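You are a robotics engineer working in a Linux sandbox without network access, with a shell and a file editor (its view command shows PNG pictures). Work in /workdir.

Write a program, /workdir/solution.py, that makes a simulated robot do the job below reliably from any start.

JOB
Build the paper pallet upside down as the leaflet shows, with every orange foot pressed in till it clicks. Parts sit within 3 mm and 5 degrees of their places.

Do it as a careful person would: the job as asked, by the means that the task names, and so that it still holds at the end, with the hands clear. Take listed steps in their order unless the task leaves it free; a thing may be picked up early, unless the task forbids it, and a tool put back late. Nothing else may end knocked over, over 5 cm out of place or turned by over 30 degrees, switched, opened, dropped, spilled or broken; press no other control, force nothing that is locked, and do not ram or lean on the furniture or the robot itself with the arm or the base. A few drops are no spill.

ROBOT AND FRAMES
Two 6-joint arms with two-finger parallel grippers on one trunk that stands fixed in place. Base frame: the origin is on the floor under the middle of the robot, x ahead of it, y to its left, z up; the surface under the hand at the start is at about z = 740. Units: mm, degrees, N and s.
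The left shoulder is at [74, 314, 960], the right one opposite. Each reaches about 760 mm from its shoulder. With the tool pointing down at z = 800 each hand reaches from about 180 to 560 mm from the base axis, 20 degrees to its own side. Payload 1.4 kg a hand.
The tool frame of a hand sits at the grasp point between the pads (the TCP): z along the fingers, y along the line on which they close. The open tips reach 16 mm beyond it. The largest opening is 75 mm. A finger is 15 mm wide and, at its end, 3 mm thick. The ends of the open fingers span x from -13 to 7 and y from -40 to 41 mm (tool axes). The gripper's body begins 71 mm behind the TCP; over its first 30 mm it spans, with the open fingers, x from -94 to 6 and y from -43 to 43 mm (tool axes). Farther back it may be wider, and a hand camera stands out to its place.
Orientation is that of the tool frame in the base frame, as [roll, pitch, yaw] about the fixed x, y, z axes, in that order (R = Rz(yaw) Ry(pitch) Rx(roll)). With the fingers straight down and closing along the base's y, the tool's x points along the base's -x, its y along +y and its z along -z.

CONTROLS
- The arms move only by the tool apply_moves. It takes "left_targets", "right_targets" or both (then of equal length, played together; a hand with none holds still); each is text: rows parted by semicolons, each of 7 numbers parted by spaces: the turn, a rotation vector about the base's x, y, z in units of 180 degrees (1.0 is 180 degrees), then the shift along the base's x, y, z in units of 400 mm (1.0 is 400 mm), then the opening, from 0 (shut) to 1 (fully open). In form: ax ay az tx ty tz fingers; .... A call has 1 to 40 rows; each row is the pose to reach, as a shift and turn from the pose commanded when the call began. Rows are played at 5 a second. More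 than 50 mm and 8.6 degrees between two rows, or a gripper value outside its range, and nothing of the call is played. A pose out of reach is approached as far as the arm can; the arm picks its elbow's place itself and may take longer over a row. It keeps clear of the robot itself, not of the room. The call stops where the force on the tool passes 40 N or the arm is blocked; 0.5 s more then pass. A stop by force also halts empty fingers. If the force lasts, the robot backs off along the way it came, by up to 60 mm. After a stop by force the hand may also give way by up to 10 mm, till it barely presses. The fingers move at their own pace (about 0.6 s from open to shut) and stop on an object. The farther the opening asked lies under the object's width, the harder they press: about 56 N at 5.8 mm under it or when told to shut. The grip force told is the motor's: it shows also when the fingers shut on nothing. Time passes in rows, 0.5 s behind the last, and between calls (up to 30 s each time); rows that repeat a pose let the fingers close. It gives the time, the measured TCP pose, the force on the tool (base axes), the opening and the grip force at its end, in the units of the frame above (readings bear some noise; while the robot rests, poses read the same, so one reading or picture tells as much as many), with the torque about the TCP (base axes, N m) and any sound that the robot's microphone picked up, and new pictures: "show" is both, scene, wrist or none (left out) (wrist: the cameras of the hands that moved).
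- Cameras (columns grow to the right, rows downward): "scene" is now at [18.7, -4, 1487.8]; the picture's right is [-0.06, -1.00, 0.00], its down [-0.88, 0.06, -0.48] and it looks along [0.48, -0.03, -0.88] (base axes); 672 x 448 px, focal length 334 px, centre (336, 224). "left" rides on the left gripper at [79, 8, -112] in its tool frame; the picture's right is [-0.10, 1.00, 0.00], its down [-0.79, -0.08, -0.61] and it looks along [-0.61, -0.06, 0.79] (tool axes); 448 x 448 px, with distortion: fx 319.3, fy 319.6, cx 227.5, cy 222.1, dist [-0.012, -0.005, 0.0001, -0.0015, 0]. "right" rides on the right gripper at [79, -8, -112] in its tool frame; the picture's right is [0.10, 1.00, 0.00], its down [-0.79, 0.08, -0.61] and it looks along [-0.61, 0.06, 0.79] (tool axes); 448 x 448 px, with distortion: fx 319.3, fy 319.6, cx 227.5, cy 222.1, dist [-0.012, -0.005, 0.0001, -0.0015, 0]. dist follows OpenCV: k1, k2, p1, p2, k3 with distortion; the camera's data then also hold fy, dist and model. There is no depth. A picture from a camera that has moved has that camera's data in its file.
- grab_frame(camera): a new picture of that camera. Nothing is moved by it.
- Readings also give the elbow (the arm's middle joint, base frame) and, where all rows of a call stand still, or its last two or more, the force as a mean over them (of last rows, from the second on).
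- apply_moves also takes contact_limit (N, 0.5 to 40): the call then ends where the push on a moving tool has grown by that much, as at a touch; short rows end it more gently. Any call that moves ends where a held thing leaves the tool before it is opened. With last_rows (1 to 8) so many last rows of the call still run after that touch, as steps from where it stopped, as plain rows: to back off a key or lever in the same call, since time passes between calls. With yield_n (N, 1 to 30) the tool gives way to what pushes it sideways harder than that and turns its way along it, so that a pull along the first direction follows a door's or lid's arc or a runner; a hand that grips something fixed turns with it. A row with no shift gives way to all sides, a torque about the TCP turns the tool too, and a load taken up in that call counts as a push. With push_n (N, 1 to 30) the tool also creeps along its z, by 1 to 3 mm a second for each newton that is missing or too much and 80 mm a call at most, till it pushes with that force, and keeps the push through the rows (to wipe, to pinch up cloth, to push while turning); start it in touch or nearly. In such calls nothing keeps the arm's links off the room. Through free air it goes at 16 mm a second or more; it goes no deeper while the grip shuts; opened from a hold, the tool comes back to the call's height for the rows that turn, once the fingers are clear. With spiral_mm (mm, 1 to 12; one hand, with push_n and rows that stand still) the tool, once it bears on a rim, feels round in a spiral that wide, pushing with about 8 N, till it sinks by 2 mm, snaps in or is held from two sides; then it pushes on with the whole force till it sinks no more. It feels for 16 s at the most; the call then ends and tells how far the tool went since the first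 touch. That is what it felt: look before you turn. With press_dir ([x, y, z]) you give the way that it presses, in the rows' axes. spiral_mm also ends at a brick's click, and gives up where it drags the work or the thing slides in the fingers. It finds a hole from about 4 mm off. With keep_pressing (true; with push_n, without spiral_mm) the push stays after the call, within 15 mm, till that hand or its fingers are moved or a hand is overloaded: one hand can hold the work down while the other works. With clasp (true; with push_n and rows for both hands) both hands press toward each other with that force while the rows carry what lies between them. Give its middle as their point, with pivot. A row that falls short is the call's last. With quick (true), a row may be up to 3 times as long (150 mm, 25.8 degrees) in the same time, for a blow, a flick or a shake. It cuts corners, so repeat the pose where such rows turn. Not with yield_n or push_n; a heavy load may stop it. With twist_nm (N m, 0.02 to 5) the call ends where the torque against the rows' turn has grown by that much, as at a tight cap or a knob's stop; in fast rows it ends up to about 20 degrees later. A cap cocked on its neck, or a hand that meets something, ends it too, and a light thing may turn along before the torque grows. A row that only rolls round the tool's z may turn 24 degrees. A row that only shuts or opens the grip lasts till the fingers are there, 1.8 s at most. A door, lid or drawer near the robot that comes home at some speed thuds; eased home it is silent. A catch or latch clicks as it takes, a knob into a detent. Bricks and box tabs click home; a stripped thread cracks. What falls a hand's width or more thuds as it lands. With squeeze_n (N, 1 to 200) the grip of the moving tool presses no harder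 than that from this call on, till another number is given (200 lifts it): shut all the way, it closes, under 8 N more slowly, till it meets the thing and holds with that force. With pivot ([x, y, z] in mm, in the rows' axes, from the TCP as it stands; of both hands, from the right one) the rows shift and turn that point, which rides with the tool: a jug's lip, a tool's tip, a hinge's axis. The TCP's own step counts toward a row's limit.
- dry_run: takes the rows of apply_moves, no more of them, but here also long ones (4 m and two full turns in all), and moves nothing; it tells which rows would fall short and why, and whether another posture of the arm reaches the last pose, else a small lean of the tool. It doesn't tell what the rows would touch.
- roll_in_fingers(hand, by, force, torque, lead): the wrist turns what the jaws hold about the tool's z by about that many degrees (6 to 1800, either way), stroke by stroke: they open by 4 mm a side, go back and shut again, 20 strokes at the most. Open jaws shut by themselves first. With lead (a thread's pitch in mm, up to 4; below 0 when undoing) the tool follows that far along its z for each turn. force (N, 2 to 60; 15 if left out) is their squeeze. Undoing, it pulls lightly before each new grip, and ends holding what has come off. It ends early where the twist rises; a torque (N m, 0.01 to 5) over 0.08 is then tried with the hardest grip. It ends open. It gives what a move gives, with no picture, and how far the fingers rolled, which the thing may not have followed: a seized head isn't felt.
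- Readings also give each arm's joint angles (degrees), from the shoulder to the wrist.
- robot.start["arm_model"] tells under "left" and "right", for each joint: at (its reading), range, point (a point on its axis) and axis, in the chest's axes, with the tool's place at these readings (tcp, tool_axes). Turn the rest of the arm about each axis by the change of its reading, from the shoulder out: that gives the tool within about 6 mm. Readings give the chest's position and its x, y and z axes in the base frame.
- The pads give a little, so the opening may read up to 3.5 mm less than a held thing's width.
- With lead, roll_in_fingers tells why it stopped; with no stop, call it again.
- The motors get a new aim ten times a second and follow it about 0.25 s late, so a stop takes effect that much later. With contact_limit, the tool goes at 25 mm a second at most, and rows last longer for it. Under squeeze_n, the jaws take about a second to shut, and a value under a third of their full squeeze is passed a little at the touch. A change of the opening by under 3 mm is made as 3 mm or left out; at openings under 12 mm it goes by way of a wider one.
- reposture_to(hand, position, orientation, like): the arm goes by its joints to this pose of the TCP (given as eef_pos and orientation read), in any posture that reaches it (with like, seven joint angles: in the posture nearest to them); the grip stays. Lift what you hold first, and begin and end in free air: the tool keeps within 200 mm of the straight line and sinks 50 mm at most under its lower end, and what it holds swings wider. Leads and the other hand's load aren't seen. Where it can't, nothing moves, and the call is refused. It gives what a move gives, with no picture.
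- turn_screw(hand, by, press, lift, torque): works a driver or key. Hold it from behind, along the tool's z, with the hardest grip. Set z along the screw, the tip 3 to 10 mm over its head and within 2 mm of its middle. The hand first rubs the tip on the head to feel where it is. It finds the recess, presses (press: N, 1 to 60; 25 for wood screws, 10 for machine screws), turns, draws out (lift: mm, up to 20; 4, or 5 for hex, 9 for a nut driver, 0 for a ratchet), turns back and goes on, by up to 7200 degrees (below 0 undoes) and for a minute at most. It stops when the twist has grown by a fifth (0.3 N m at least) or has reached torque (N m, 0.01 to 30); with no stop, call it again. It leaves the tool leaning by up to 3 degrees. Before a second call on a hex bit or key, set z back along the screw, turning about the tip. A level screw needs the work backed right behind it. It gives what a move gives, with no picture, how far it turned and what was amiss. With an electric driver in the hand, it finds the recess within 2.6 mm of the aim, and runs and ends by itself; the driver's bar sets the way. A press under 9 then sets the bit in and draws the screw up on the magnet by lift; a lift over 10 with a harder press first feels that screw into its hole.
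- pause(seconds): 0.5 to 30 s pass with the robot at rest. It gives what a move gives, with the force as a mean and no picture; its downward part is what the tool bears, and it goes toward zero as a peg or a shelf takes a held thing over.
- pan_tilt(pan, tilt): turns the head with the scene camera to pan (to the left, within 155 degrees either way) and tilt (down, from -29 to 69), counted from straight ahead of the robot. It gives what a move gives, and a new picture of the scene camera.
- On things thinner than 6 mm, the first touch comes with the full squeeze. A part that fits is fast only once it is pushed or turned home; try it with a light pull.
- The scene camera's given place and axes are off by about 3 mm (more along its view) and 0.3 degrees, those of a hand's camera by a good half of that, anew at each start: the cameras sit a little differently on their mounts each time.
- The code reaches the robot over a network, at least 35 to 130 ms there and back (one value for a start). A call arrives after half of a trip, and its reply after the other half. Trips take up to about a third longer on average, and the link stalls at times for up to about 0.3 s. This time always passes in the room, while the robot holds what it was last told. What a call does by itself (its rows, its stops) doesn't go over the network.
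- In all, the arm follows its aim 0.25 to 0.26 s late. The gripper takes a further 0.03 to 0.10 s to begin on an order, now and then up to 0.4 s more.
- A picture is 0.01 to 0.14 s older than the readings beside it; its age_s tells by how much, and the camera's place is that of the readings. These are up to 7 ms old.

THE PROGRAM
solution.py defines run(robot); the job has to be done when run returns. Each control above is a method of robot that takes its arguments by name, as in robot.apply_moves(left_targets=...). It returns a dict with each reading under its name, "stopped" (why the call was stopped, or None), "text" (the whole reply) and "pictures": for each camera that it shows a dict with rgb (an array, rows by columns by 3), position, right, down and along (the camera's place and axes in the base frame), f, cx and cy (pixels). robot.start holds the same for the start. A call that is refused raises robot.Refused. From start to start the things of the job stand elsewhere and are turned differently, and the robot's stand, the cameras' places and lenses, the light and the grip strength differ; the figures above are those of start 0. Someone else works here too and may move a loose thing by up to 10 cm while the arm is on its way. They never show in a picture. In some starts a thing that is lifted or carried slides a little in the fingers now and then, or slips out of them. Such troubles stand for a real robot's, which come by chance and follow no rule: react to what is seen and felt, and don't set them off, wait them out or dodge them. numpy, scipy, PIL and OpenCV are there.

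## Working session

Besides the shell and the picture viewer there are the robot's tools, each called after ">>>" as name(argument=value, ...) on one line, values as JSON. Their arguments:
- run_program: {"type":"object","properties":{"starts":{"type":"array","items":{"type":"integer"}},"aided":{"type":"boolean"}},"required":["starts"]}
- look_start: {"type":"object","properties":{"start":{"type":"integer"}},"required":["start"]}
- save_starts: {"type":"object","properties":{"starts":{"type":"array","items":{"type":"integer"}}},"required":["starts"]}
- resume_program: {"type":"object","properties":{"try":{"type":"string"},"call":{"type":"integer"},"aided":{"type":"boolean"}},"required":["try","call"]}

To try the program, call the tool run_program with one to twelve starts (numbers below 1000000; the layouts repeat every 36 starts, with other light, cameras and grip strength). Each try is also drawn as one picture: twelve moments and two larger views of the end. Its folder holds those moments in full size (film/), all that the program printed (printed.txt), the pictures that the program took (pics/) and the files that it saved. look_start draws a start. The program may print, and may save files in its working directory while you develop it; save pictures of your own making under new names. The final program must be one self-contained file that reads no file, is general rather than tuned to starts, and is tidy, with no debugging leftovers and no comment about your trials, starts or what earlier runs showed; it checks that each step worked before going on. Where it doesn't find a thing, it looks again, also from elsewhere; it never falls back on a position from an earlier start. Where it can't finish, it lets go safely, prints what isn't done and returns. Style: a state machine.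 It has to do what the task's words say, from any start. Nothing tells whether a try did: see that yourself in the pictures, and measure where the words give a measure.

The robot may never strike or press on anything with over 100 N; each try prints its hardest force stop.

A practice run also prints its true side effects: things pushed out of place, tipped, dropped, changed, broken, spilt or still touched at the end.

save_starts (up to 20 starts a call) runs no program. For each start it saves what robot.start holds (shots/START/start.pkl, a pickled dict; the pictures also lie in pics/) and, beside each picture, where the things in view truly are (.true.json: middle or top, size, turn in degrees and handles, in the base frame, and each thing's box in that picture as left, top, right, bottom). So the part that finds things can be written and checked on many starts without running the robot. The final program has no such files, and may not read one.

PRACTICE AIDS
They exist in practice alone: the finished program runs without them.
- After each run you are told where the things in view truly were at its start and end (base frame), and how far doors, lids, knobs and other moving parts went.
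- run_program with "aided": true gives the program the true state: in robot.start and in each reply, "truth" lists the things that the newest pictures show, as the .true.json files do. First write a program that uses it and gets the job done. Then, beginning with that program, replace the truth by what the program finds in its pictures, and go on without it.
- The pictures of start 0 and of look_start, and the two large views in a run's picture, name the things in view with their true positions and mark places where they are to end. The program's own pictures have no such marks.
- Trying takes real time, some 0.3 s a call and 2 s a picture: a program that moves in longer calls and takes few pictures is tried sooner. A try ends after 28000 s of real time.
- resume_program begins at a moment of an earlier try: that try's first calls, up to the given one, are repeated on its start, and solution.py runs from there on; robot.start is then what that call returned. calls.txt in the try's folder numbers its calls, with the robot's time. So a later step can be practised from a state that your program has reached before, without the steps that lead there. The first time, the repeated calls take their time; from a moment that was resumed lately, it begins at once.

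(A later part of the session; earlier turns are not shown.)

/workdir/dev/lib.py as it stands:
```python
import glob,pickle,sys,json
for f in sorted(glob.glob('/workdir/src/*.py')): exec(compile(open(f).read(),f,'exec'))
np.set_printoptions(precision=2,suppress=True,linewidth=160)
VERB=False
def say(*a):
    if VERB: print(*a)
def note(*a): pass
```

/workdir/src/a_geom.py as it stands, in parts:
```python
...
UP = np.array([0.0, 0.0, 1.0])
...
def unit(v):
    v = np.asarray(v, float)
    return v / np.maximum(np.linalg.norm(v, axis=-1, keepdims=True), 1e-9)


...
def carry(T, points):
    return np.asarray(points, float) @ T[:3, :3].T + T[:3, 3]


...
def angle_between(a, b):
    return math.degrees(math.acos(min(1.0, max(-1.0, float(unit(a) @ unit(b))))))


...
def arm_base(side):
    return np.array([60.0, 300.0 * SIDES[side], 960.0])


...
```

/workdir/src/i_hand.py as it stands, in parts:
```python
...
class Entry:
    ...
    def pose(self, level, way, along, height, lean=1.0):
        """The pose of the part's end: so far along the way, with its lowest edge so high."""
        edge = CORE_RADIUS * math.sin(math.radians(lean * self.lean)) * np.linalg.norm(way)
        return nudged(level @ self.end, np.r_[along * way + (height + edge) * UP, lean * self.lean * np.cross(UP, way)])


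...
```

```bash
cd /workdir; cat src/i_hand.py src/j_job.py
```

```text
# -------------------------------------------------------------------- hand

PARKED = np.array([-75.0, 0, 95, 85, 90, -30])
SQUEEZE = 25.0
WIDE = (10, 6, 4, 3, 2, 2)


class Entry:
    """How a kind of part goes in: tipped about its end, so that one edge catches, then slid home and set upright."""

    def __init__(self, end, lean, start, finish, within):
        self.end, self.lean, self.start, self.finish, self.within = pose(end * UP), lean, start, finish, within

    def pose(self, level, way, along, height, lean=1.0):
        """The pose of the part's end: so far along the way, with its lowest edge so high."""
        edge = CORE_RADIUS * math.sin(math.radians(lean * self.lean)) * np.linalg.norm(way)
        return nudged(level @ self.end, np.r_[along * way + (height + edge) * UP, lean * self.lean * np.cross(UP, way)])


ENTRIES = {"core": Entry(-CORE_HALF, 12, -2.5, 1.5, 2.2), "runner": Entry(-RUNNER_HALF[2], 8, 1.2, -1.0, 1.2),
           "foot": Entry(-FOOT_HALF, 0, 0, 0, 1.4)}


class Hand(Arm):
    """An arm with its camera and the part that it holds."""

    def __init__(self, link, side, world):
        super().__init__(link, side)
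        self.world = world
        self.held = self.hold = self.sight = None

    @property
    def obstacles(self):
        return [thing for thing in self.world.things if thing is not self.held] + ROBOT_BODY

    def view(self):
        """A picture from the hand with the gripper masked, and the camera's pose on the tool."""
        view, tool = self.link.view(self.side), self.tool
        mount = inverse(self.read_pose()) @ view.camera
        view.camera = tool @ mount
        finger = [(x, y, z) for z, back, front, inner, outer in finger_rows(self.width)
                  for x in (back, front + 1) for y in (inner - 2, outer + 2)]
        finger += [(x, self.width / 2 + y, FINGER_END + 2) for x in (-7, 7) for y in (-2, 5)]
        body = [(x, y, z) for x in (-96, 8) for y in (-62, 62) for z in (-62, -90)]
        for solid in (finger, np.array(finger) * [1, -1, 1], body):
            paint(view.free, view.pixels(carry(tool, solid)), 0)
        return view, mount

    def follow_held(self, view):
        """Fits the held part's pose between the fingers, then masks it."""
        part, tool = self.held, self.tool
        axes = np.kron(np.eye(2), tool[:3, :3].T)
        spreads = ([1.5, 2, 1.5, 0.7, 1.5, 0.7], [10 if part.kind == "runner" else 6, 2, 6, 3, 10, 3])
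        part.at = tool @ self.hold
        best_fit(view, part, [Freedom([part], tool[:3, 3], axes * np.c_[spread]) for spread in spreads], self.world.things)
        self.hold = inverse(tool) @ part.at
        mask = np.zeros_like(view.free)
        for hull in part.hulls():
            paint(mask, view.pixels(hull), 1)
        view.free[widened(mask, 2) > 0] = 0

    def look(self, loaded=False):
        """Fits the tool's pose and the things round it to a picture; gives the true tool pose."""
        view, mount = self.view()
        world, tool = self.world, self.tool
        if self.held:
            self.follow_held(view)
        doubt = self.calibration.doubt(self.q, self.way) + loaded * np.diag([1.5, 1.5, 2.5, 0.3, 0.3, 0.3]) ** 2
        camera = Freedom(None, tool[:3, 3], np.linalg.cholesky(doubt).T)
        parts = [part for part in world.parts if part is not self.held and np.linalg.norm(part.place - tool[:3, 3]) < 300]
        screens = [thing for thing in world.things if thing is not self.held and thing not in [world.deck] + parts]
        deck_before = world.deck.at
        for attempt in range(3):
            riders = [part for part in parts if part in world.seated()]
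            freedoms = [Freedom.level([world.deck] + riders, 2, 0.5)] * world.jolted
            freedoms += [Freedom.level([part], *((0.7, 0.3) if part in riders else (3, 3))) for part in parts]
            fit = Fit(view, [world.deck] + parts, [camera] + freedoms, screens)
            (fit.search() if np.trace(doubt[:3, :3]) > 60 else fit).refine(WIDE)
            wrong = [part for part, shown in zip(parts, fit.shown[1:]) if shown > 3 and fit.count(part) < 0.55 * shown]
            if not wrong or attempt == 2:
                break
            fit.undo()
            parts, screens = [part for part in parts if part not in wrong], screens + wrong
        seen, self.sight = view.camera @ inverse(mount), fit
        note("look", view, fit)  #DEV
        say("   look", " ".join("%s%d/%d" % (p.kind[0], m, s) for p, m, s in zip(fit.parts, fit.matched, fit.shown) if s), twist_between(tool, seen))  #DEV
        if fit.contradicts(world.deck):
            fit.undo()
            raise Mishap("the deck is not where it was")
        for part in world.seated():
            if part not in riders:
                part.at = world.deck.at @ inverse(deck_before) @ part.at
        if not loaded:
            self.calibration.learn(self.q, self.way, seen, fit.covariance(camera))
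        if self.held:
            self.held.at = seen @ self.hold
        return seen

    def inspect(self, part):
        """Fits a part to the last picture, allowing that it is raised or tilted; tells whether it is there."""
        tilt, slot = 2 if part.kind == "runner" else 6, self.world.slot_at(part)
        best = (0.0, part.at)
        for at in [part.at] + ([nearest_pose(part, at) for at in slot.guesses()] if slot else []):
            part.at = at
            freedoms = [Freedom.level([part], 1.5, 0.7, 0.5), Freedom.level([part], 3, 2, 4, tilt),
                        Freedom.level([part], 7, 4, 5, 2 * tilt)]
            share = best_fit(self.sight.view, part, freedoms[part.kind == "runner":], self.world.things)
            best = (share, part.at) if share > best[0] + 0.07 else best
            if best[0] > 0.75:
                break
        part.at = best[1]
        return best[0] > 0.6

    def find(self, part):
        """Makes sure where a loose part lies; one that is not there is forgotten."""
        self.look()
        world = self.world
        if not world.slot_at(part):
            if part in self.sight.parts and self.sight.share(part) > 0.7:
                return
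            others = [thing for thing in world.things if thing is not part]
            survey = Survey(self.sight.view, world.outline)
            found, quality = survey.likeliest(part.kind, survey.evidence(part.kind, others), world.ground(part.place), others)
            say("   refound", quality, found and (found.place, found.axis))  #DEV
            if quality > 0.72:
                part.at = nearest_pose(part, found.at)
                return
        if not self.inspect(part):
            world.forget(part)
            raise Mishap("a %s is not where it was" % part.kind)

    def travel(self, goal):
        """Goes to a tool pose by the lowest way that keeps clear of all things."""
        balls = hand_balls(self.side, max(self.width, self.opening))
        if self.held:
            load = part_balls(self.held)
            balls = np.vstack([balls, np.c_[carry(self.hold, load[:, :3]), load[:, 3]]])
        start, ways = self.tool, []
        for level in min(start[2, 3], goal[2, 3]) + np.arange(0, 301, 30):
            first, last = (raised(end, max(0.0, level - end[2, 3])) for end in (start, goal))
            rise, sink = self.line(start, first, 25), self.line(last, goal, 20)
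            over = self.calibration.joints(last)
            path = np.clip([self.q] + rise + list(np.linspace(rise[-1], over, 24)) + sink, JOINT_LOW + 2, JOINT_HIGH - 2)
            tools = np.array([self.calibration.tool(q) for q in path])
            gaps = clearance(tools, balls, self.obstacles)
            run = np.r_[0, np.cumsum(np.linalg.norm(np.diff(tools[:, :3, 3], axis=0), axis=1))]
            wanted = np.minimum(22, np.minimum(gaps[0] + 0.15 * run, gaps[-1] + 0.15 * (run[-1] - run)))
            ways.append(((gaps - wanted).min(), np.vstack([path[1:len(rise) + 2], path[[-len(sink) - 1]], path[-len(sink) - 1:]])))
            if ways[-1][0] > -2:
                break
        lack, path = max(ways, key=lambda way: way[0])
        if lack < -2: say("   tight way", round(lack, 1))  #DEV
        if lack < -18:
            raise Mishap("the %s arm finds no clear way" % self.side)
        self.follow(path, rest=2)

    def park(self):
        if np.abs(self.q - PARKED).max() > 5:
            self.travel(self.calibration.tool(PARKED))
        if self.held:
            self.held.at = self.tool @ self.hold

    def approach(self, goal, within):
        """Goes in to a pose, and once more with its miss taken off if it comes to rest too far from it."""
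        start = self.tool
        self.glide(goal, 6, free=False)
        miss = goal[:3, 3] - self.tool[:3, 3]
        say("   approach", miss)  #DEV
        if np.linalg.norm(miss) > within:
            self.glide(nudged(goal, 0.6 * twist_between(goal, start)), 8, free=False)
            self.glide(shifted(goal, np.clip(miss, -6, 6)), 6, free=False)
            say("   again", goal[:3, 3] - self.tool[:3, 3])  #DEV

    def take(self, transfer):
        """Grips and lifts the part that has just been found."""
        part, grasp = transfer.part, transfer.grasp
        grip = inverse(transfer.origin) @ transfer.take
        goal, change = part.at @ grip, twist_between(transfer.origin, part.at)
        gap = clearance(np.array([goal, backed_off(goal, 0.35)]), hand_balls(self.side, self.opening), self.obstacles).min()
        say("   found", change, "gap", round(gap, 1))  #DEV
        if np.linalg.norm(change[:3]) > 20 or np.linalg.norm(change[3:]) > 15 or gap < -3:
            raise Mishap("a %s lies otherwise than planned" % part.kind)
        self.glide(backed_off(goal, 0.35))
        self.look()
        self.approach(part.at @ grip, 3.0)
        self.grip(0, 6, squeeze_n=SQUEEZE)
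        say("   gripped", self.width)  #DEV
        if not grasp.width - 7 < self.width < grasp.width + 5 + abs(grasp.skew) / 3:
            self.let_go(grasp.opening)
            raise Mishap("the fingers missed a %s" % part.kind)
        self.held, self.hold = part, inverse(self.tool) @ part.at
        self.hold = nudged(self.hold, np.r_[0, -self.hold[1, 3], 0, 0, 0, 0] * (not grasp.skew))
        self.glide(raised(self.tool, 70))
        self.look()

    def let_go(self, opening):
        self.grip(opening)
        self.held = None
        self.glide(backed_off(self.tool))

    def set_down(self, goal, put, opening):
        """Puts the held part down on a level surface, much as planned."""
        part = self.held
        self.travel(raised(put, 45))
        self.look()
        rest = Part(part.kind, put @ self.hold)
        if abs(goal[2, 2]) > 0.9:
            rest.at = nearest_pose(rest, goal)
        floor = Part(part.kind, goal).bottom
        rest.at = raised(rest.at, floor - rest.bottom)
        for sink in (3, 8):
            self.glide(raised(rest.at, -sink) @ inverse(self.hold), 5, free=False)
            self.look(loaded=True)
            say("   down", twist_between(rest.at, part.at), round(part.bottom - floor, 1))  #DEV
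            if part.bottom < floor + 2:
                break
        part.at = part.at_rest(floor)
        self.let_go(opening)

    def way_in(self, slot):
        """The direction in which the held part can best be tipped over its slot; zero if in none."""
        level, entry = nearest_pose(self.held, slot.aim), ENTRIES[slot.kind]
        ways = [sense * level[:3, 1] for sense in (-1, 1)] if slot.kind == "runner" else SPINS[::2, :3, 0]
        tools = np.array([entry.pose(level, way, 0, 0) for way in ways]) @ inverse(self.hold @ entry.end)
        costs = reach_costs(self, tools, self.width, self.obstacles)
        return ways[costs.argmin()] if entry.lean and np.isfinite(costs.min()) else np.zeros(3)

    def seat(self, slot, put):
        """Brings the held part into its slot, trying again with each miss taken off; tells whether it is in."""
        part, entry, touch = self.held, ENTRIES[slot.kind], FIRST_TOUCH[slot.kind]
        self.travel(raised(put, touch + 45))
        self.look()
        way, offset, misses = self.way_in(slot), np.zeros(6), 0
        say("   way", way, way @ self.tool[:3, :3])  #DEV
        for attempt in range(14):
            level = nearest_pose(part, slot.aim)
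            command = nudged(entry.pose(level, way, entry.start, touch + 4), offset) @ inverse(self.hold @ entry.end)
            joints = self.calibration.joints(command)
            self.descend(command, 16)
            self.look()
            level, grip = nearest_pose(part, slot.aim), inverse(self.hold @ entry.end)
            miss = twist_between(entry.pose(level, way, entry.start, touch + 4), part.at @ entry.end)
            error = twist_between(self.calibration.tool(joints) @ inverse(grip), part.at @ entry.end)
            offset += (-error - offset) * (0.7 if attempt else 1) * [1, 1, 1, 0, 0, slot.kind == "runner"]
            off = np.linalg.norm(miss[:2]) + HOLE_OUT * abs(math.radians(miss[5])) * (slot.kind == "runner")
            say("   hover", attempt, "miss", miss, "error", error, self.force)  #DEV
            compare(self, part)  #DEV
            if error[2] > 10:
                return False
            misses += 1
            if off > entry.within * (0.8 + 0.2 * misses):
                continue
            depth = touch - 12 if slot.kind == "foot" else -3
            steps = [(entry.start, depth, 1), (entry.finish, depth, 1), (0, depth, 0)] if way.any() else [(0, depth, 0)]
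            poses = [self.tool] + [entry.pose(level, way, *step) @ grip for step in steps]
            poses[1] = shifted(poses[1], miss[:3] * [1, 1, 0])
            self.follow([q for a, b in zip(poses, poses[1:]) for q in self.line(a, b, 3.5)], free=False)
            self.world.jolted, misses = True, 0
            self.look(loaded=True)
            say("   peck", attempt, twist_between(nearest_pose(part, slot.aim), part.at), slot.heights(part), self.force)  #DEV
            compare(self, part)  #DEV
            if slot.heights(part).max() < touch - (3.5 if slot.kind == "runner" else 6):
                if slot.kind == "foot":
                    self.glide(raised(poses[-1], -depth), 6, free=False)
                return True
        return False

    def press(self, slot, tool):
        """Presses a foot with the shut fingers, harder and harder till it clicks; tells whether it did."""
        touch = inverse(slot.part.at) @ tool
        self.opening = 0
        self.travel(backed_off(tool, 0.6))
        self.look()
        tool = slot.part.at @ touch
        self.glide(raised(tool, 22))
        self.approach(raised(tool, 7), 3.5)
        self.glide(raised(self.tool, -10), 3, free=False)
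        light, heard = self.aim, len(self.link.sounds)
        for force in range(12, 37, 4):
            self.play([light + self.bearing(force)] * 2)
            say("   force", force, self.force)  #DEV
            if "snap" in self.link.sounds[heard:] or np.linalg.norm(self.force) > 34:
                break
        self.play([light] * 2)
        self.glide(backed_off(tool, 0.6))
        return self.link.sounds[heard:][-1:] == ["snap"]

    def pull(self, transfer):
        """Draws the deck along with the shut fingers in one of its holes."""
        self.opening = 0
        self.travel(raised(transfer.take, 70))
        self.look()
        self.glide(raised(transfer.take, 35))
        self.approach(raised(transfer.take, 20), 3.0)
        self.glide(transfer.take, 5, free=False)
        self.glide(transfer.put, 4, free=False)
        back = 8 * unit(transfer.take[:3, 3] - transfer.put[:3, 3])
        self.glide(shifted(self.tool, back), 4, free=False)
        self.glide(raised(self.tool, 80))


# --------------------------------------------------------------------- job

MOST_TRANSFERS, MOST_MISHAPS, MOST_PRESSES = 70, 30, 3
HEAD_POSES = [(0, 58), (-20, 52), (20, 52)]


class Job:
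    """The state machine: each state does one step, checks it, and gives the next state."""

    def __init__(self, robot):
        self.troubles = (Mishap, robot.Refused)
        self.link, self.world = Link(robot), World()
        self.hands = [Hand(self.link, side, self.world) for side in SIDES]
        self.planner = Planner(self.hands, self.world)
        self.transfer = None
        self.uncalibrated, self.deck_placed = list(self.hands), False
        self.transfers = self.mishaps = self.searches = 0

    def run(self):
        state = self.prepare
        while state:
            say("==", state.__name__)  #DEV
            try:
                state = state()
            except self.troubles as trouble:
                print("Trouble:", trouble)
                say("TROUBLE", trouble)  #DEV
                self.mishaps += 1
                spare = MOST_MISHAPS - self.mishaps
                state = self.recover if spare > 0 else self.give_up if spare > -3 else self.report

    def prepare(self):
        for hand in self.hands:
            hand.follow([PARKED], rest=2)
        self.link.call("pan_tilt", pan=HEAD_POSES[0][0], tilt=HEAD_POSES[0][1])
        return self.survey

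    def survey(self):
        """With both arms out of the way, sees where everything lies."""
        for hand in self.hands:
            hand.park()
        if not self.world.update(self.link.view("scene"), [hand.held for hand in self.hands]):
            raise Mishap("the deck is not to be seen")
        compare_world(self.world)  #DEV
        if any(hand.held for hand in self.hands):
            return self.set_aside
        return self.calibrate if self.uncalibrated else self.plan

    def calibrate(self):
        """Learns from pictures of the deck where each hand truly is."""
        while self.uncalibrated:
            hand = self.uncalibrated[-1]
            side, hand.calibration = SIDES[hand.side], Calibration(hand.side)
            for x, y, z, yaw, pitch in ((-100, 80, 220, -20, 0), (-50, 150, 190, -70, 10), (-40, 60, 150, 10, 0)):
                hand.travel(pose(self.world.deck.place + [x, side * y, z], rot_z(side * yaw) @ rot_y(pitch) @ DOWN))
                hand.look()
            hand.park()
            self.uncalibrated.pop()
        return self.plan

    def plan(self):
        slots = [slot for slot in self.world.slots if slot.part is None]
        if not slots:
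            return self.press
        if not self.deck_placed:
            self.deck_placed, self.transfer = True, self.planner.deck_shift()
            if self.transfer:
                return self.pull_deck
        self.transfers += 1
        if self.transfers > MOST_TRANSFERS:
            return self.give_up
        self.transfer = t = self.planner.next_transfer([slot for slot in slots if slot.kind == slots[0].kind])
        if t: say("PLAN", t.part.kind, t.arm.side, t.part.place, "->", t.goal[:3, 3], "slot" if t.slot else "", "a%d l%d s%d k%d" % (t.grasp.along, t.grasp.lean, t.grasp.short, t.grasp.skew), round(t.cost, 1))  #DEV
        return self.sight if self.transfer else self.give_up

    def pull_deck(self):
        self.transfer.arm.pull(self.transfer)
        return self.survey

    def sight(self):
        """Looks at the part from close by; one that already sits in a slot stays there."""
        hand, part = self.transfer.arm, self.transfer.part
        part.failures += 1
        hand.opening = self.transfer.grasp.opening
        hand.travel(backed_off(self.transfer.take))
        hand.find(part)
        slot = self.world.slot_at(part)
        if slot and slot.holds(part):
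            slot.fill(part)
            return self.survey
        return self.take

    def take(self):
        self.transfer.arm.take(self.transfer)
        return self.seat if self.transfer.slot else self.set_down

    def set_down(self):
        transfer = self.transfer
        transfer.arm.set_down(transfer.goal, transfer.put, transfer.grasp.opening)
        transfer.part.failures -= 1
        if transfer.grasp not in GRASPS[transfer.part.kind]:
            self.planner.fetched.append(transfer.part)
        return self.survey

    def seat(self):
        hand, slot, part = self.transfer.arm, self.transfer.slot, self.transfer.part
        if not hand.seat(slot, self.transfer.put):
            raise Mishap("a %s does not go in" % part.kind)
        part.at = slot.settled(part)
        hand.let_go(self.transfer.grasp.opening)
        return self.check

    def check(self):
        """Sees whether the part that was let go sits in its slot."""
        hand, slot, part = self.transfer.arm, self.transfer.slot, self.transfer.part
        hand.look()
        if not hand.inspect(part):
            self.world.forget(part)
            raise Mishap("a %s is not where it was let go" % part.kind)
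        compare(hand, part)  #DEV
        if not slot.holds(part):
            raise Mishap("a %s does not sit in its place" % part.kind)
        slot.fill(part)
        return self.survey

    def press(self):
        slots = [slot for slot in self.world.slots if slot.kind == "foot" and not slot.clicked and slot.presses < MOST_PRESSES]
        if not slots:
            return self.finish
        slot = min(slots, key=lambda slot: (slot.presses, -slot.at[1, 3]))
        slot.presses += 1
        choice = self.planner.press(slot)
        if choice:
            hand, tool = choice
            for other in self.hands:
                if other is not hand:
                    other.park()
            slot.clicked = hand.press(slot, tool)
            say("PRESSED", slot.at[:3, 3], slot.clicked, self.link.sounds)  #DEV
        return self.press

    def recover(self):
        """Lifts the hands clear, and forgets a part that has left the fingers."""
        for hand in self.hands:
            if hand.held and hand.width < self.transfer.grasp.width - 9:
                self.world.forget(hand.held)
                hand.held = None
            if np.abs(hand.q - PARKED).max() > 5 and hand.tool[2, 3] < TABLE + 180:
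                hand.glide(raised(hand.tool, 40))
        return self.survey

    def set_aside(self):
        """Frees a hand that still holds a part after a mishap."""
        hand, grasp = self.transfer.arm, self.transfer.grasp
        aside = self.planner.set_aside(hand, grasp)
        if aside:
            hand.set_down(aside.goal, aside.put, grasp.opening)
        else:
            hand.set_down(self.transfer.origin, self.transfer.take, grasp.opening)
        return self.survey if self.mishaps < MOST_MISHAPS else self.finish

    def give_up(self):
        return self.set_aside if any(hand.held for hand in self.hands) else self.finish

    def finish(self):
        for hand in self.hands:
            hand.park()
        self.link.view("scene")  #DEV
        compare_world(self.world)  #DEV
        return self.report

    def report(self):
        slots = self.world.slots
        lacks = ["%d of the %s parts not in place" % (count, kind) for kind in STEPS
                 for count in [COUNTS[kind] - sum(slot.kind == kind and slot.part is not None for slot in slots)] if count]
        unclicked = sum(slot.kind == "foot" and not slot.clicked for slot in slots)
        lacks += ["%d feet not clicked in" % unclicked] * (unclicked > 0)
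        print("Not done: " + ", ".join(lacks) if lacks else "The pallet is built, and all six feet clicked.")


def run(robot):
    Job(robot).run()
```

```bash
cd /workdir; ls dev runs; cat dev/build.py dev/harness.py 2>/dev/null; cat dev/ed.py dev/p2.py dev/lg.py
```

```text
dev:
a.png
a1.py
b.png
b1.py
b2.py
b3.py
b4.py
build.py
c0.py
c1.py
c2.py
cal1.pkl
cal1.py
cal2.py
cal3.py
cal4.py
e1.py
e2.py
e3.py
e4.py
e5.py
e6.py
e7.py
e8.py
ed.py
g0.py
h1.py
h2.py
harness.py
k0.py
lg.py
lib.py
lib0.py
mont.py
ov.py
p1.py
p2.py
p3.py
p4.py
p5.py
rv.py
s1.py
s2.py
sheet.py
st.py
t1.py
t2.py
t3.py
t4.py
t5.py
t6.py
v0.py
x0.py
x1.py
x2.py

runs:
002_start1
004_start6
005_start13
005_start6
005_start9
006_start6
007_start6
008_start6
009_start36
009_start37
009_start38
009_start39
009_start40
009_start41
009_start42
009_start43
009_start44
009_start45
009_start46
009_start47
010_start48
010_start49
010_start50
010_start51
010_start52
010_start53
010_start54
010_start55
010_start56
010_start57
010_start58
010_start59
011_start60
011_start61
011_start62
011_start63
011_start64
011_start65
011_start66
011_start67
011_start68
011_start69
011_start70
011_start71
012_start6
013_start6
014_start6
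014_start9
015_start6
016_start6
016_start9
017_start6
017_start9
018_start6
018_start9
019_start6
019_start9
020_start0
020_start15
020_start4
020_start9
import glob,sys,re
src=''.join(open(f).read() for f in sorted(glob.glob('/workdir/src/*.py')))
if 'final' in sys.argv: src=''.join(l for l in src.splitlines(True) if '#DEV' not in l)
else: src+=open('/workdir/dev/harness.py').read()+''.join(open(f).read() for f in sys.argv[1:])
compile(src,'solution.py','exec'); open('/workdir/solution.py','w').write(src); print(len(src.splitlines()),'lines')


import pickle as _pickle, time as _time, traceback as _tb
np.set_printoptions(precision=1, suppress=True, linewidth=200)
_LOG = open('log.txt', 'w'); _N = [0]; _NOTES = []; _TRUTH = [None]; _T0 = _time.time(); _CALLS = []; _CAM = [None]
def say(*a): print(_N[0], *a, file=_LOG, flush=True)
def logcall(name, arguments, reply):
    _N[0] += 1
    if name == 'grab_frame': _TRUTH[0] = reply.get('truth'); _CAM[0] = arguments['camera']
    extra = {k: v for k, v in reply.items() if not k.startswith(('left_', 'right_', 'chest', 'head ')) and 'allow' not in k and 'mean force' not in k
             and k not in ('text', 'time', 'pictures', 'truth', 'taken', 'stops so far') and not k.startswith('stopped in') and v}
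    if extra: say('   CALL', name, {k: v for k, v in arguments.items() if 'targets' not in k}, extra)
    _CALLS.append((name, arguments, {k: v for k, v in reply.items() if k not in ('pictures', 'text')}))
def note(tag, view, fit):
    d = getattr(fit, 'debug', None)
    _NOTES.append(dict(n=_N[0], cam=_CAM[0], tag=tag, camera=view.camera.copy(), parts=[(p.kind, p.at.copy()) for p in fit.parts], free=np.packbits(view.free),
                       px=None if d is None else view.pixels(d[0]).astype(np.float32), found=None if d is None else d[4], off=None if d is None else d[5].astype(np.float32)))
_TDECK = [None]
def _to_mine(world):
    for t in _TRUTH[0] or []:
        if t['name'] == 'pallet deck': _TDECK[0] = t
    t = _TDECK[0]
    return np.zeros(3) if t is None else np.r_[world.deck.place[:2] - t['centre'][:2], 0]
def _near(part, shift):
    ts = [t for t in _TRUTH[0] or [] if t['name'] == 'pallet ' + part.kind]
    return min(ts, key=lambda t: np.linalg.norm(part.place - shift - t['centre'])) if ts else None
def compare(hand, part):
    shift = _to_mine(hand.world); t = _near(part, shift)
    if t: say('      truth', t['centre'], 'tilt', t['tilt'], 'mine-truth', part.place - shift - t['centre'], 'my tilt %.1f' % angle_between(part.axis, UP), 'deck', _TDECK[0]['centre'][:2], _TDECK[0]['yaw'])
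def compare_world(world):
    if not _TRUTH[0]: return
    shift = _to_mine(world); bad = []
    for p in world.parts:
        t = _near(p, shift)
        if t is None or np.linalg.norm(p.place - shift - t['centre']) > 6: bad.append((p.kind, p.place.round().tolist(), t and (t['centre'], t['tilt'])))
    say('   world', _TDECK[0]['centre'], _TDECK[0]['yaw'], shift[:2], 'missing', [world.missing(k) for k in STEPS], 'bad', bad)
MOST_MISHAPS = 8
_run = run
def run(robot):
    try: _run(robot)
    except Exception: say(_tb.format_exc()); print(_tb.format_exc()[-600:])
    finally:
        _pickle.dump((_NOTES, _CALLS), open('notes.pkl', 'wb')); print('calls', _N[0], 'robot s', [c[2]['time'] for c in _CALLS if 'time' in c[2]][-1], 'real s', round(_time.time() - _T0), 'cpu', round(_time.process_time()))
def sub(p,old,new,n=1):
    p='/workdir/'+p; s=open(p).read(); assert old in s,(p,old); open(p,'w').write(s.replace(old,new,n))
def between(p,a,b,new):
    p='/workdir/'+p; s=open(p).read(); i=s.index(a); j=s.index(b,i) if b else len(s); open(p,'w').write(s[:i]+new+s[j:])
exec(open('/workdir/dev/lib.py').read()); import time
D=pickle.load(open('data/worlds.pkl','rb')); SC=pickle.load(open('data/scenes.pkl','rb'))
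class A:
    def __init__(s,side): s.side=side; s.calibration=Calibration(side)
arms=[A('left'),A('right')]
def world(s):
    W=[Part(*p) for p in D[s][0]]
    for p in W[1:]:
        t=min([t for t in SC[s]['truth'] if p.kind in t['name']],key=lambda t:np.linalg.norm(p.place-t['centre'])); p.at[:2,3]=t['centre'][:2]
    w=World(); w.leaflet,w.deck,w.parts,w.outline=W[0],W[1],W[2:],D[s][1]; w.slots=pallet_slots(w.deck); return w
for s in [int(a) for a in sys.argv[1:] if a.isdigit()]:
    t0=time.time(); w=world(s); P=Planner(arms,w); out=['h%.1f'%P.hardest_slot(w.deck)]
    t=P.deck_shift()
    if t:
        d=unit(t.put[:3,3]-t.take[:3,3])*DECK_SHIFT; w.deck.at=shifted(w.deck.at,d); out.append('SHIFT%s %.1f'%(d[:2].round(),t.cost))
    for n in range(32):
        free=[x for x in w.slots if x.part is None]
        if not free: break
        free=[x for x in free if x.kind==free[0].kind]
        t=P.next_transfer(free)
        if not t: out.append('STUCK %s %s'%(free[0].kind,[(*p.place[:2].round().tolist(),round(heading(p.axis))) for p in w.loose(free[0].kind)])); break
        g=t.grasp; fetch=g not in GRASPS[t.part.kind]
        if fetch: P.fetched.append(t.part); out.append('[%d:%s%s(%d,%d)a%dl%ds%dk%d:%.1f]'%(n,t.part.kind[0],t.arm.side[0].upper(),*t.part.place[:2],g.along,g.lean,g.short,g.skew,t.cost) if t.cost>2.3 or n<6 else '+')
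        elif t.cost>3.9 or t.part.kind!='foot' and (t.cost>1.9 or not t.slot): out.append('%s%s%d%s:%.1f'%(t.part.kind[0],t.arm.side[0].upper(),g.lean,'' if t.slot else '^',t.cost))
        t.part.at=t.slot.at if t.slot else t.goal
        if t.slot:
            t.slot.fill(t.part)
            if t.slot.kind=='foot' and not P.press(t.slot): out.append('NOPRESS')
    print(s,'%.0fs'%(time.time()-t0),n,' '.join(out),flush=True)
# compact seat log:  lg.py RUN [from] [to]
import sys,re
L=open(sys.argv[1]+'/log.txt').read().splitlines(); a=int(sys.argv[2]) if len(sys.argv)>2 else 0; b=int(sys.argv[3]) if len(sys.argv)>3 else 1e9
sq=lambda s:re.sub(r'\[ ','[',re.sub(r'\s+',' ',s)).replace('.0,',',').replace('.0]',']').replace('. ',' ').replace(' ]',']')
for i,l in enumerate(L):
    m=re.match(r'(\d+) ',l)
    if not m: print(l); continue
    if not a<=int(m.group(1))<=b: continue
    if re.search('PLAN|TROUBLE|PRESSED|CALL|tight|lost|refound|found in|hover|peck| way |down|again|Error',l):
        l=re.sub(r' error .*','',l); t=L[i+1] if i+1<len(L) and 'truth' in L[i+1] else ''
        t=re.search(r'truth (\[.*?\]) tilt (\d+) mine-truth (\[.*?\])',t)
        print(sq(l+(' | T%s t%s e%s'%t.groups() if t else ''))[:230])
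```

View /workdir/start0/pics/000_scene.png

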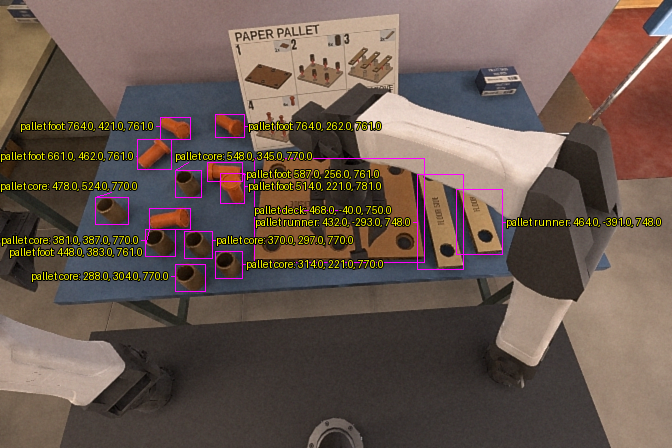

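```bash
cd /workdir; cat dev/lib.py; cat dev/mont.py; cat dev/s1.py; ls data; python dev/lg.py runs/020_start0 | grep -v "hover\|peck\| way " | tail -40
```

```text
import glob,pickle,sys,json
for f in sorted(glob.glob('/workdir/src/*.py')): exec(compile(open(f).read(),f,'exec'))
np.set_printoptions(precision=2,suppress=True,linewidth=160)
VERB=False
def say(*a):
    if VERB: print(*a)
def note(*a): pass
import cv2,numpy as np,pickle,json
for k in range(3):
    ims=[]
    for s in range(12*k,12*k+12):
        st=pickle.load(open(f'shots/{s}/start.pkl','rb'))
        im=st['pictures']['scene']['rgb'][0:330,30:650,::-1].copy()
        cv2.putText(im,str(s),(5,25),0,0.8,(0,255,255),2)
        ims.append(im)
    cv2.imwrite(f'dev/m{k}.png',np.vstack([np.hstack(ims[i:i+3]) for i in range(0,12,3)]))
for s in range(36):
    th={}
    for c in ['scene','left','right']:
        for t in json.load(open(f'shots/{s}/pics/000_{c}.true.json'))['things']:
            th[(t['name'],tuple(t['centre']))]=t
    print('==',s)
    for n in ['pallet deck','pallet runner','pallet core','pallet foot']:
        print('  ',n[7:],' '.join('(%d,%d,%d'%tuple(t['centre'])+(' y%d t%d)'%(t['yaw'],t['tilt']) if n!='pallet core' or t['tilt'] else ')') for k,t in th.items() if k[0]==n))
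    o=[t for k,t in th.items() if not k[0].startswith('pallet')]
    if o: print(o)
exec(open('/workdir/dev/lib.py').read()); import time
D=pickle.load(open('data/scenes.pkl','rb')); out={}; ims=[]
def draw(im,v,parts,sc):
    for p in parts:
        for h in p.hulls(): cv2.polylines(im,[cv2.convexHull(((v.pixels(h)+.5)*sc*8).astype(np.int32))],True,(0,255,0),1,cv2.LINE_AA,3)
show=[int(a) for a in sys.argv[1:]]
for s in show or range(36):
    t0=time.time(); v=View(D[s]['pic']); S=Survey(v,table_outline(v)); lf=S.leaflet(); W=[lf] if lf else []; note=[]
    for k in COUNTS:
        for i in range(COUNTS[k]+(k!='deck')):
            p=S.find(k,W)
            if p is None:
                if i<COUNTS[k]: note.append('MISS '+k)
                break
            if i==COUNTS[k]: note.append('extra %s %s %.2f'%(k,p.place.round(),S.last)); break
            if S.last<.7: note.append('%s %.2f'%(k,S.last))
            W.append(p)
    E=[]
    for t in D[s]['truth']:
        k=t['name'][7:]; c=[p for p in W if p.kind==k]
        if c: E.append(min((p.place-t['centre'] for p in c),key=np.linalg.norm))
    E=np.array(E); m=np.median(E,0)
    print(s,'%.1fs'%(time.time()-t0),lf and (*lf.place[:2].round().tolist(),round(heading(lf.at[:3,0])),round(lf.solids[0][0][1])),m,'max %.1f'%np.linalg.norm(E-m,axis=1).max(),*note)
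    out[s]=([(p.kind,p.at,p.solids) for p in W],table_outline(v))
    if show:
        im=cv2.resize(D[s]['pic']['rgb'][:,:,::-1],None,fx=2,fy=2,interpolation=cv2.INTER_CUBIC); draw(im,v,W,2); ims.append(im[100:700,150:1050])
if show:
    if len(ims)%2: ims.append(ims[0]*0)
    cv2.imwrite('dev/a.png',np.vstack([np.hstack(ims[i:i+2]) for i in range(0,len(ims),2)]))
else: pickle.dump(out,open('data/worlds.pkl','wb'))
scenes.pkl
worlds.pkl
18 PLAN core left [315.5 224.9 770] -> [367.8 128.9 780] slot a16 l0 s0 k0 0.1
39 PLAN core left [370.6 302.9 770] -> [360.2 -31.5 780] slot a16 l-8 s0 k0 0.1
60 PLAN core left [478.1 528.5 770] -> [586.6 119.2 780] slot a16 l-24 s0 k0 0.4
81 PLAN core left [380.8 391.1 770] -> [353 -191 780.] slot a16 l-24 s0 k0 0.5
102 PLAN core left [548.9 349.5 770] -> [579.7 -40.8 780] slot a16 l-40 s0 k0 0.8
123 PLAN core right [289 306.3 770] -> [572.6 -200.4 780] slot a16 l-48 s0 k0 1.1
130 again [-1.5 -3.8 -3.7]
146 PLAN runner right [467.4 -388.6 748] -> [463.3 -196.2 812] slot a-45 l-18 s0 k0 1.8
167 PLAN runner right [435.1 -290.2 748] -> [470.7 -36.3 812] slot a-45 l-18 s0 k0 1.8
196 PLAN runner right [467 -571.2 748] -> [477.1 124.2 812] slot a-30 l-36 s0 k0 2.9
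223 PLAN foot left [515.8 227.2 781] -> [367.5 128.6 829] slot a35 l-12 s0 k0 0.2
245 PLAN foot left [449.1 388.2 761] -> [587.5 119 829] slot a35 l-48 s0 k0 1.3
265 PLAN foot left [587 262.8 761] -> [353.8 -190.9 829] slot a35 l-54 s0 k0 2.8
272 again [-8.2 -1.2 -5]
289 PLAN foot left [662.4 466.9 761] -> [440 450 761.] a35 l-132 s6 k-18 2.1
297 == set_down
301 down [-0.7 0.3 -1.6 -0.1 -0 0.3] -1.5
305 PLAN foot left [436.3 451.9 761.4] -> [360.8 -30.2 829] slot a35 l-48 s0 k0 1.2
327 PLAN foot left [764.2 424.2 761] -> [440 450 761.] a35 l36 s11 k-18 2.6
335 TROUBLE the fingers missed a foot
338 lost foot [764.2 425.8 761] [70.] [8.]
338 PLAN foot left [745.7 443.9 761] -> [440 450 761.] a-20 l-132 s11 k-34 4.2
346 == set_down
350 down [2.4 1.1 3.7 -0.8 -1.2 0.4] 3.1
352 down [2.2 1.6 3.8 -1.2 -1.5 0.6] 2.9
356 lost foot [436.3 451.6 761.1] [80.] [32.]
356 PLAN foot left [453.5 442 761] -> [580.8 -40 829] slot a35 l-54 s0 k0 2.5
```

```bash
cd /workdir; grep -n "force\|PRESSED\|TROUBLE\|CALL" runs/020_start4/log.txt | tail -60 | cut -c1-220
```

```text
774:495    force 12 [-2.   0.9 15.2]
775:496    CALL apply_moves {} {'heard': 'snap'}
776:496    force 16 [-2.3  0.2 22.2]
777:498 PRESSED [587.  147.6 791. ] True ['snap']
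781:504    force 12 [ 1.2 -0.6 16.3]
782:505    CALL apply_moves {} {'heard': 'snap'}
783:505    force 16 [ 0.2  0.2 21.6]
784:507 PRESSED [367.2 138.2 791. ] True ['snap', 'snap']
788:514    force 12 [-1.1 -0.5 13.5]
789:515    CALL apply_moves {} {'stopped': 'stopped in row 2 (right hand): the arm was blocked (hand on something outside); the commanded pose is now the measured one', 'heard': 'snap'}
790:515 TROUBLE the right arm stopped: stopped in row 2 (right hand): the arm was blocked (hand on something outside); the commanded pose is now the measured one
799:524    force 12 [ 0.   1.3 15.6]
800:525    CALL apply_moves {} {'heard': 'snap'}
801:525    force 16 [-1.5 -1.  20.5]
802:527 PRESSED [374.  -21.6 791. ] True ['snap', 'snap', 'snap', 'snap']
806:533    force 12 [-1.  -0.4 17.3]
807:534    force 16 [-2.3 -1.1 19.4]
808:535    CALL apply_moves {} {'stopped': 'stopped in row 2 (right hand): the arm was blocked (hand on something outside); the commanded pose is now the measured one', 'heard': 'snap'}
809:535 TROUBLE the right arm stopped: stopped in row 2 (right hand): the arm was blocked (hand on something outside); the commanded pose is now the measured one
818:544    force 12 [ 0.8 -0.2 16.5]
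819:545    CALL apply_moves {} {'heard': 'snap'}
820:545    force 16 [-0.5  0.  20.9]
821:547 PRESSED [ 380.8 -181.5  791. ] True ['snap', 'snap', 'snap', 'snap', 'snap', 'snap']
826:555    force 12 [-2.4 -2.1 18.4]
827:556    force 16 [-5.8 -2.4 20.8]
828:557    force 20 [-4.2 -3.1 24.5]
829:558    CALL apply_moves {} {'stopped': 'stopped in row 2 (right hand): the arm was blocked (hand on something outside); the commanded pose is now the measured one'}
830:558 TROUBLE the right arm stopped: stopped in row 2 (right hand): the arm was blocked (hand on something outside); the commanded pose is now the measured one
839:567    force 12 [-3.8 -0.7 19.1]
840:568    force 16 [-4.1 -0.6 23.5]
841:569    force 20 [-6.3 -1.9 26.6]
842:570    CALL apply_moves {} {'stopped': 'stopped in row 2 (right hand): the arm was blocked (hand on something outside); the commanded pose is now the measured one'}
843:570 TROUBLE the right arm stopped: stopped in row 2 (right hand): the arm was blocked (hand on something outside); the commanded pose is now the measured one
852:579    force 12 [-1.2 -2.2 17.8]
853:580    force 16 [-3.7 -1.1 21.9]
854:581    force 20 [-5.9 -2.7 24.8]
855:582    CALL apply_moves {} {'stopped': 'stopped in row 2 (right hand): the arm was blocked (hand on something outside); the commanded pose is now the measured one'}
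856:582 TROUBLE the right arm stopped: stopped in row 2 (right hand): the arm was blocked (hand on something outside); the commanded pose is now the measured one
866:593    force 12 [-5.3 -1.  16.3]
867:594    force 16 [-4.8 -1.5 21.2]
868:595    force 20 [-6.9 -1.4 25.1]
869:596    CALL apply_moves {} {'stopped': 'stopped in row 2 (right hand): the arm was blocked (hand on something outside); the commanded pose is now the measured one'}
870:596 TROUBLE the right arm stopped: stopped in row 2 (right hand): the arm was blocked (hand on something outside); the commanded pose is now the measured one
```

```bash
cd /workdir; cat > dev/q1.py <<'E'
exec(open('/workdir/dev/lib.py').read())
run=sys.argv[1]; N,C=pickle.load(open(run+'/notes.pkl','rb'))
cmd={}
def rp(r,s): return pose(r[s+'_eef_pos'],Rotation.from_euler('xyz',r[s+'_orientation'],degrees=True).as_matrix())
for n in range(int(sys.argv[2]),int(sys.argv[3])):
    name,a,r=C[n-1]
    if name!='apply_moves': continue
    s='left' if 'left_targets' in a else 'right'
    rows=np.array([[float(v) for v in x.split()] for x in a[s+'_targets'].split(';')])
    print(n,s,len(rows),'shift',rows[-1,3:6]*400,'turn',rows[-1,:3]*180,'at',r[s+'_eef_pos'],r[s+'_orientation'],'F',r[s+'_force'],r.get('heard',''),(r['stopped'] or '')[:20], r['time'])
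E
python dev/q1.py runs/020_start4 510 517;python dev/q1.py runs/020_start4 530 537; python dev/q1.py runs/020_start4 552 560; tail -30 runs/020_start4/calls.txt | cut -c1-200 | head -5
```

```text
511 right 4 shift [ 23.78  -3.   -25.51] turn [-0.85 -0.52 -1.94] at [598.5, -16.1, 877.6] [178.7, 39.1, -151.6] F [-7.3, -3.5, -1.0]   987.0
512 right 4 shift [ -8.4   -3.54 -27.56] turn [-1.56  1.57  1.35] at [596.1, -16.9, 861.9] [178.7, 38.5, -151.5] F [-0.2, 0.6, 2.3]   988.4
513 right 5 shift [-0.25  1.56 -8.04] turn [ 0.72  0.08 -0.72] at [598.6, -15.7, 856.5] [178.6, 39.3, -151.6] F [1.2, -0.2, 3.1]   990.0
514 right 3 shift [-33.76 -17.59 -71.65] turn [-4.74  9.08 -0.03] at [604.8, -12.1, 850.7] [178.7, 41.1, -151.5] F [-1.1, -0.5, 13.5]   991.2
515 right 2 shift [-14.26  -7.39 -23.34] turn [-1.71  3.29 -0.01] at [616.2, -5.1, 850.3] [178.6, 44.8, -151.5] F [-4.1, -2.4, 0.5] snap stopped in row 2 (ri 992.8
516 right 5 shift [ 1.15  0.28 62.81] turn [ 0.99 -1.39 -0.31] at [611.8, -7.2, 886.1] [178.6, 43.2, -151.5] F [-1.1, -0.5, -2.5]   994.4
530 right 4 shift [ 11.51  20.65 -27.58] turn [1.79 0.4  0.64] at [602.8, -172.7, 875.2] [178.6, 32.0, -166.4] F [-7.5, -0.8, -0.7]   1021.5
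531 right 4 shift [ -7.81  -4.46 -26.24] turn [-1.04  1.51  0.96] at [603.7, -172.7, 860.1] [178.6, 32.4, -166.3] F [0.3, -0.1, 1.5]   1022.9
532 right 5 shift [-0.43 -1.05 -9.58] turn [ 0.16  0.01 -1.12] at [606.6, -172.1, 855.1] [178.5, 32.9, -166.4] F [-0.1, -0.1, 3.1]   1024.5
533 right 3 shift [-34.35  -8.02 -59.75] turn [-2.1   8.94 -0.02] at [611.0, -171.4, 849.9] [178.7, 34.1, -166.3] F [-1.0, -0.4, 17.3]   1025.7
534 right 2 shift [-13.83  -3.17 -19.12] turn [-0.73  3.18 -0.  ] at [615.8, -170.8, 848.4] [178.8, 35.7, -166.4] F [-2.3, -1.1, 19.4]   1026.7
535 right 2 shift [-15.44  -3.54 -18.77] turn [-0.78  3.36 -0.  ] at [630.6, -168.3, 843.4] [178.8, 39.2, -166.4] F [0.5, 0.4, 0.9] snap stopped in row 2 (ri 1028.2
536 right 5 shift [ 1.62  0.76 61.  ] turn [ 0.51 -1.55 -0.12] at [623.6, -168.9, 883.1] [178.9, 37.5, -166.3] F [-0.6, -0.6, -2.2]   1029.8
552 right 4 shift [ 9.04  2.63 54.68] turn [ 2.02 -3.65 -0.34] at [594.3, -12.9, 873.8] [178.4, 39.0, -151.2] F [-1.0, 0.1, -2.8]   1057.4
553 right 3 shift [ -3.71   0.35 -40.59] turn [-1.93  3.39  0.18] at [594.0, -12.6, 864.8] [178.4, 38.2, -151.1] F [-8.5, -3.8, -1.1]   1058.6
554 right 5 shift [ -3.02  -4.36 -20.31] turn [-0.21  0.3  -0.07] at [592.0, -13.9, 855.0] [178.4, 37.6, -151.2] F [1.7, 0.5, 4.8]   1060.2
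555 right 3 shift [-32.99 -17.66 -70.59] turn [-4.75  8.85 -0.03] at [591.9, -14.4, 850.2] [178.4, 37.7, -151.2] F [-2.4, -2.1, 18.4]   1061.4
556 right 2 shift [-12.77  -6.83 -21.79] turn [-1.59  2.95 -0.01] at [591.6, -14.3, 848.6] [178.3, 37.7, -151.2] F [-5.8, -2.4, 20.8]   1062.4
557 right 2 shift [-13.54  -7.25 -20.85] turn [-1.59  2.94 -0.01] at [590.4, -14.8, 845.2] [178.3, 37.3, -151.2] F [-4.2, -3.1, 24.5]   1063.4
558 right 2 shift [-13.88  -7.41 -19.57] turn [-1.54  2.85 -0.  ] at [591.6, -14.5, 852.5] [178.4, 38.4, -151.2] F [-4.4, -2.0, 7.7]  stopped in row 2 (ri 1064.8
559 right 5 shift [ 0.54  1.82 60.74] turn [ 1.02 -1.32 -0.06] at [588.9, -16.0, 884.0] [178.3, 37.4, -151.2] F [-2.6, -1.5, -1.2]   1066.4
571 1089.8 s apply_moves
572 1095.6 s apply_moves
573 1095.7 s grab_frame
574 1102.4 s apply_moves
575 1102.5 s grab_frame
```

```bash
cd /workdir; cat > dev/q2.py <<'E'
exec(open('/workdir/dev/lib.py').read()); import re
np.set_printoptions(precision=1,suppress=True,linewidth=200)
def rp(r,s): return pose(r[s+'_eef_pos'],Rotation.from_euler('xyz',r[s+'_orientation'],degrees=True).as_matrix())
for run in sys.argv[1:]:
    N,C=pickle.load(open(run+'/notes.pkl','rb'))
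    ns=[int(l.split()[0]) for l in open(run+'/log.txt') if '   force 12' in l]
    al=[int(l.split()[0]) for l in open(run+'/log.txt') if '   force ' in l or 'TROUBLE' in l]
    for n in ns:
        s='left' if 'left_targets' in C[n-1][1] else 'right'
        T0=rp(C[n-2][2],s); out=unit((T0[:3,3]-arm_base(s))*[1,1,0]); B=np.array([out,np.cross(UP,out),UP])
        txt='%s %d %s r%d lean%d roll%.1f'%(run[-6:],n,s[0],np.linalg.norm((T0[:3,3]-arm_base(s))[:2]),angle_between(T0[:3,2],-UP),T0[2,1])
        k=n
        while k in al:
            r=C[k-1][2]; T=rp(r,s); tip=lambda T:carry(T,[0,0,16.])
            txt+=' | %s F%s%s%s'%(B@(tip(T)-tip(T0)),(B@r[s+'_force']).round(),' S'*bool(r.get('heard')),' X'*bool(r['stopped'])); k+=1
        print(re.sub(r'\s+',' ',txt).replace('. ',' ').replace('[ ','['))
E
python dev/q2.py runs/019_start6 runs/020_start4 runs/020_start15 | cut -c1-260
```

```text
start6 482 l r471 lean23 roll-0.0 | [2 -0 -3.1] F[-1 -1 16.] | [0.5 0.2 -4.4] F[-3 1 21.] S
start6 491 l r286 lean10 roll-0.0 | [-1 0.7 -2.2] F[-2 1 21.] S
start6 500 r r520 lean23 roll-0.0 | [1.7 -0 -4.2] F[-2 1 20.] S
start6 508 r r341 lean11 roll0.0 | [-0.7 0.2 -1.5] F[-1 1 17.] | [-1.6 -0.1 -2.6] F[-1 0 22.] S
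start6 517 r r466 lean16 roll0.0 | [2 -0.6 -3.1] F[1 -1 17.] | [0.7 -0.4 -3.9] F[-4 1 22.] S
start6 526 r r255 lean10 roll0.0 | [0.1 0.3 -2.2] F[-1 0 20.] S
start4 495 l r549 lean30 roll-0.1 | [2.7 1.8 -2.7] F[-2 0 15.] | [2.3 0.8 -3.8] F[-2 -0 22.] S
start4 504 l r353 lean12 roll-0.1 | [1.5 0.4 -2.4] F[1 0 16.] | [-0.7 0.4 -3.1] F[0 0 22.] S
start4 514 r r609 lean39 roll0.0 | [7.5 0.3 -5.5] F[-1 0 14.] | [21.7 1.2 -5.2] F[-5 -0 0.] S X
start4 524 r r425 lean20 roll0.0 | [1.2 0.1 -3.3] F[1 1 16.] | [-0.8 0.3 -4.6] F[-2 0 20.] S
start4 533 r r561 lean32 roll0.0 | [4.7 -0.4 -5 ] F[-1 -0 17.] | [9.9 -0.9 -6.3] F[-2 -1 19.] | [25.7 -1.8 -10.7] F[1 0 1.] S X
start4 544 r r349 lean14 roll0.0 | [0.7 -0.2 -2.3] F[1 -0 16.] | [-0.7 -0.8 -4.1] F[-0 0 21.] S
start4 555 r r604 lean37 roll0.0 | [-0.3 -0.4 -4.8] F[-3 -1 18.] | [-0.5 -0.1 -6.4] F[-6 1 21.] | [-1.9 -0 -9.9] F[-5 -1 24.] | [-0.5 -0.3 -2.4] F[-5 0 8.] X
start4 567 r r557 lean31 roll0.0 | [-0.6 0 -4.3] F[-4 0 19.] | [-0.4 -0.5 -5.8] F[-4 0 24.] | [-1.9 -0.4 -8.8] F[-7 -0 27.] | [0.1 0.3 -0.8] F[-4 1 8.] X
start4 579 r r607 lean38 roll0.0 | [-0.8 -0 -7 ] F[-2 -1 18.] | [-0.8 -0.6 -8.7] F[-4 1 22.] | [-2.1 -0.5 -11.8] F[-6 0 25.] | [-0.8 -0.8 -4.3] F[-4 1 8.] X
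start4 593 r r559 lean31 roll0.0 | [-0.2 0.2 -4.3] F[-5 0 16.] | [-0.2 0.2 -5.6] F[-5 -0 21.] | [-0.4 -0.2 -7.5] F[-7 0 25.] | [0.3 1 -0.7] F[-4 1 6.] X
tart15 559 l r566 lean30 roll0.0 | [5.8 2.3 -7 ] F[-6 0 13.] | [9.1 3.1 -8.3] F[-3 1 17.] | [24.9 8 -18.2] F[-0 0 2.] S X
tart15 572 l r427 lean19 roll0.0 | [-0.8 -0.6 -2.3] F[-1 1 17.] | [-0.7 -1 -2.8] F[-1 0 22.] S
tart15 583 l r309 lean12 roll0.0 | [0.7 0.5 -1.9] F[0 0 15.] | [-1.5 -0 -2.7] F[1 1 20.] S
tart15 593 r r582 lean39 roll0.0 | [4 0.1 -4.9] F[-2 1 17.] | [4.3 0.6 -6.7] F[-5 0 19.] | [2 0.6 -10.6] F[-5 -0 24.] S
tart15 603 r r442 lean21 roll0.0 | [1.1 0.6 -4.8] F[-1 1 14.] | [0.8 0.6 -6.3] F[-1 -1 20.] S
tart15 612 r r300 lean15 roll0.0 | [0.7 0.6 -2.2] F[0 -1 15.] | [-1.1 0.5 -3.3] F[0 -0 21.] S
tart15 622 l r565 lean30 roll0.0 | [-1.9 -0 -7.8] F[-1 -1 18.] | [-2.1 -0.3 -8.8] F[-3 -0 20.] | [-2.5 -0.2 -9.8] F[-6 -0 24.] | [-5 -0.8 -16.5] F[-7 1 25.] | [-1.2 -1.1 -6.7] F[-2 -0 8.] X
tart15 637 l r563 lean30 roll0.0 | [-1.4 -0.5 -5.9] F[-2 1 17.] | [-1.5 -1.6 -7 ] F[-3 1 21.] | [-2.5 -0.9 -8.7] F[-5 0 25.] | [-4.7 -1 -15.9] F[-7 -1 27.] | [-0.1 -1 -3.8] F[-2 0 6.] X
```

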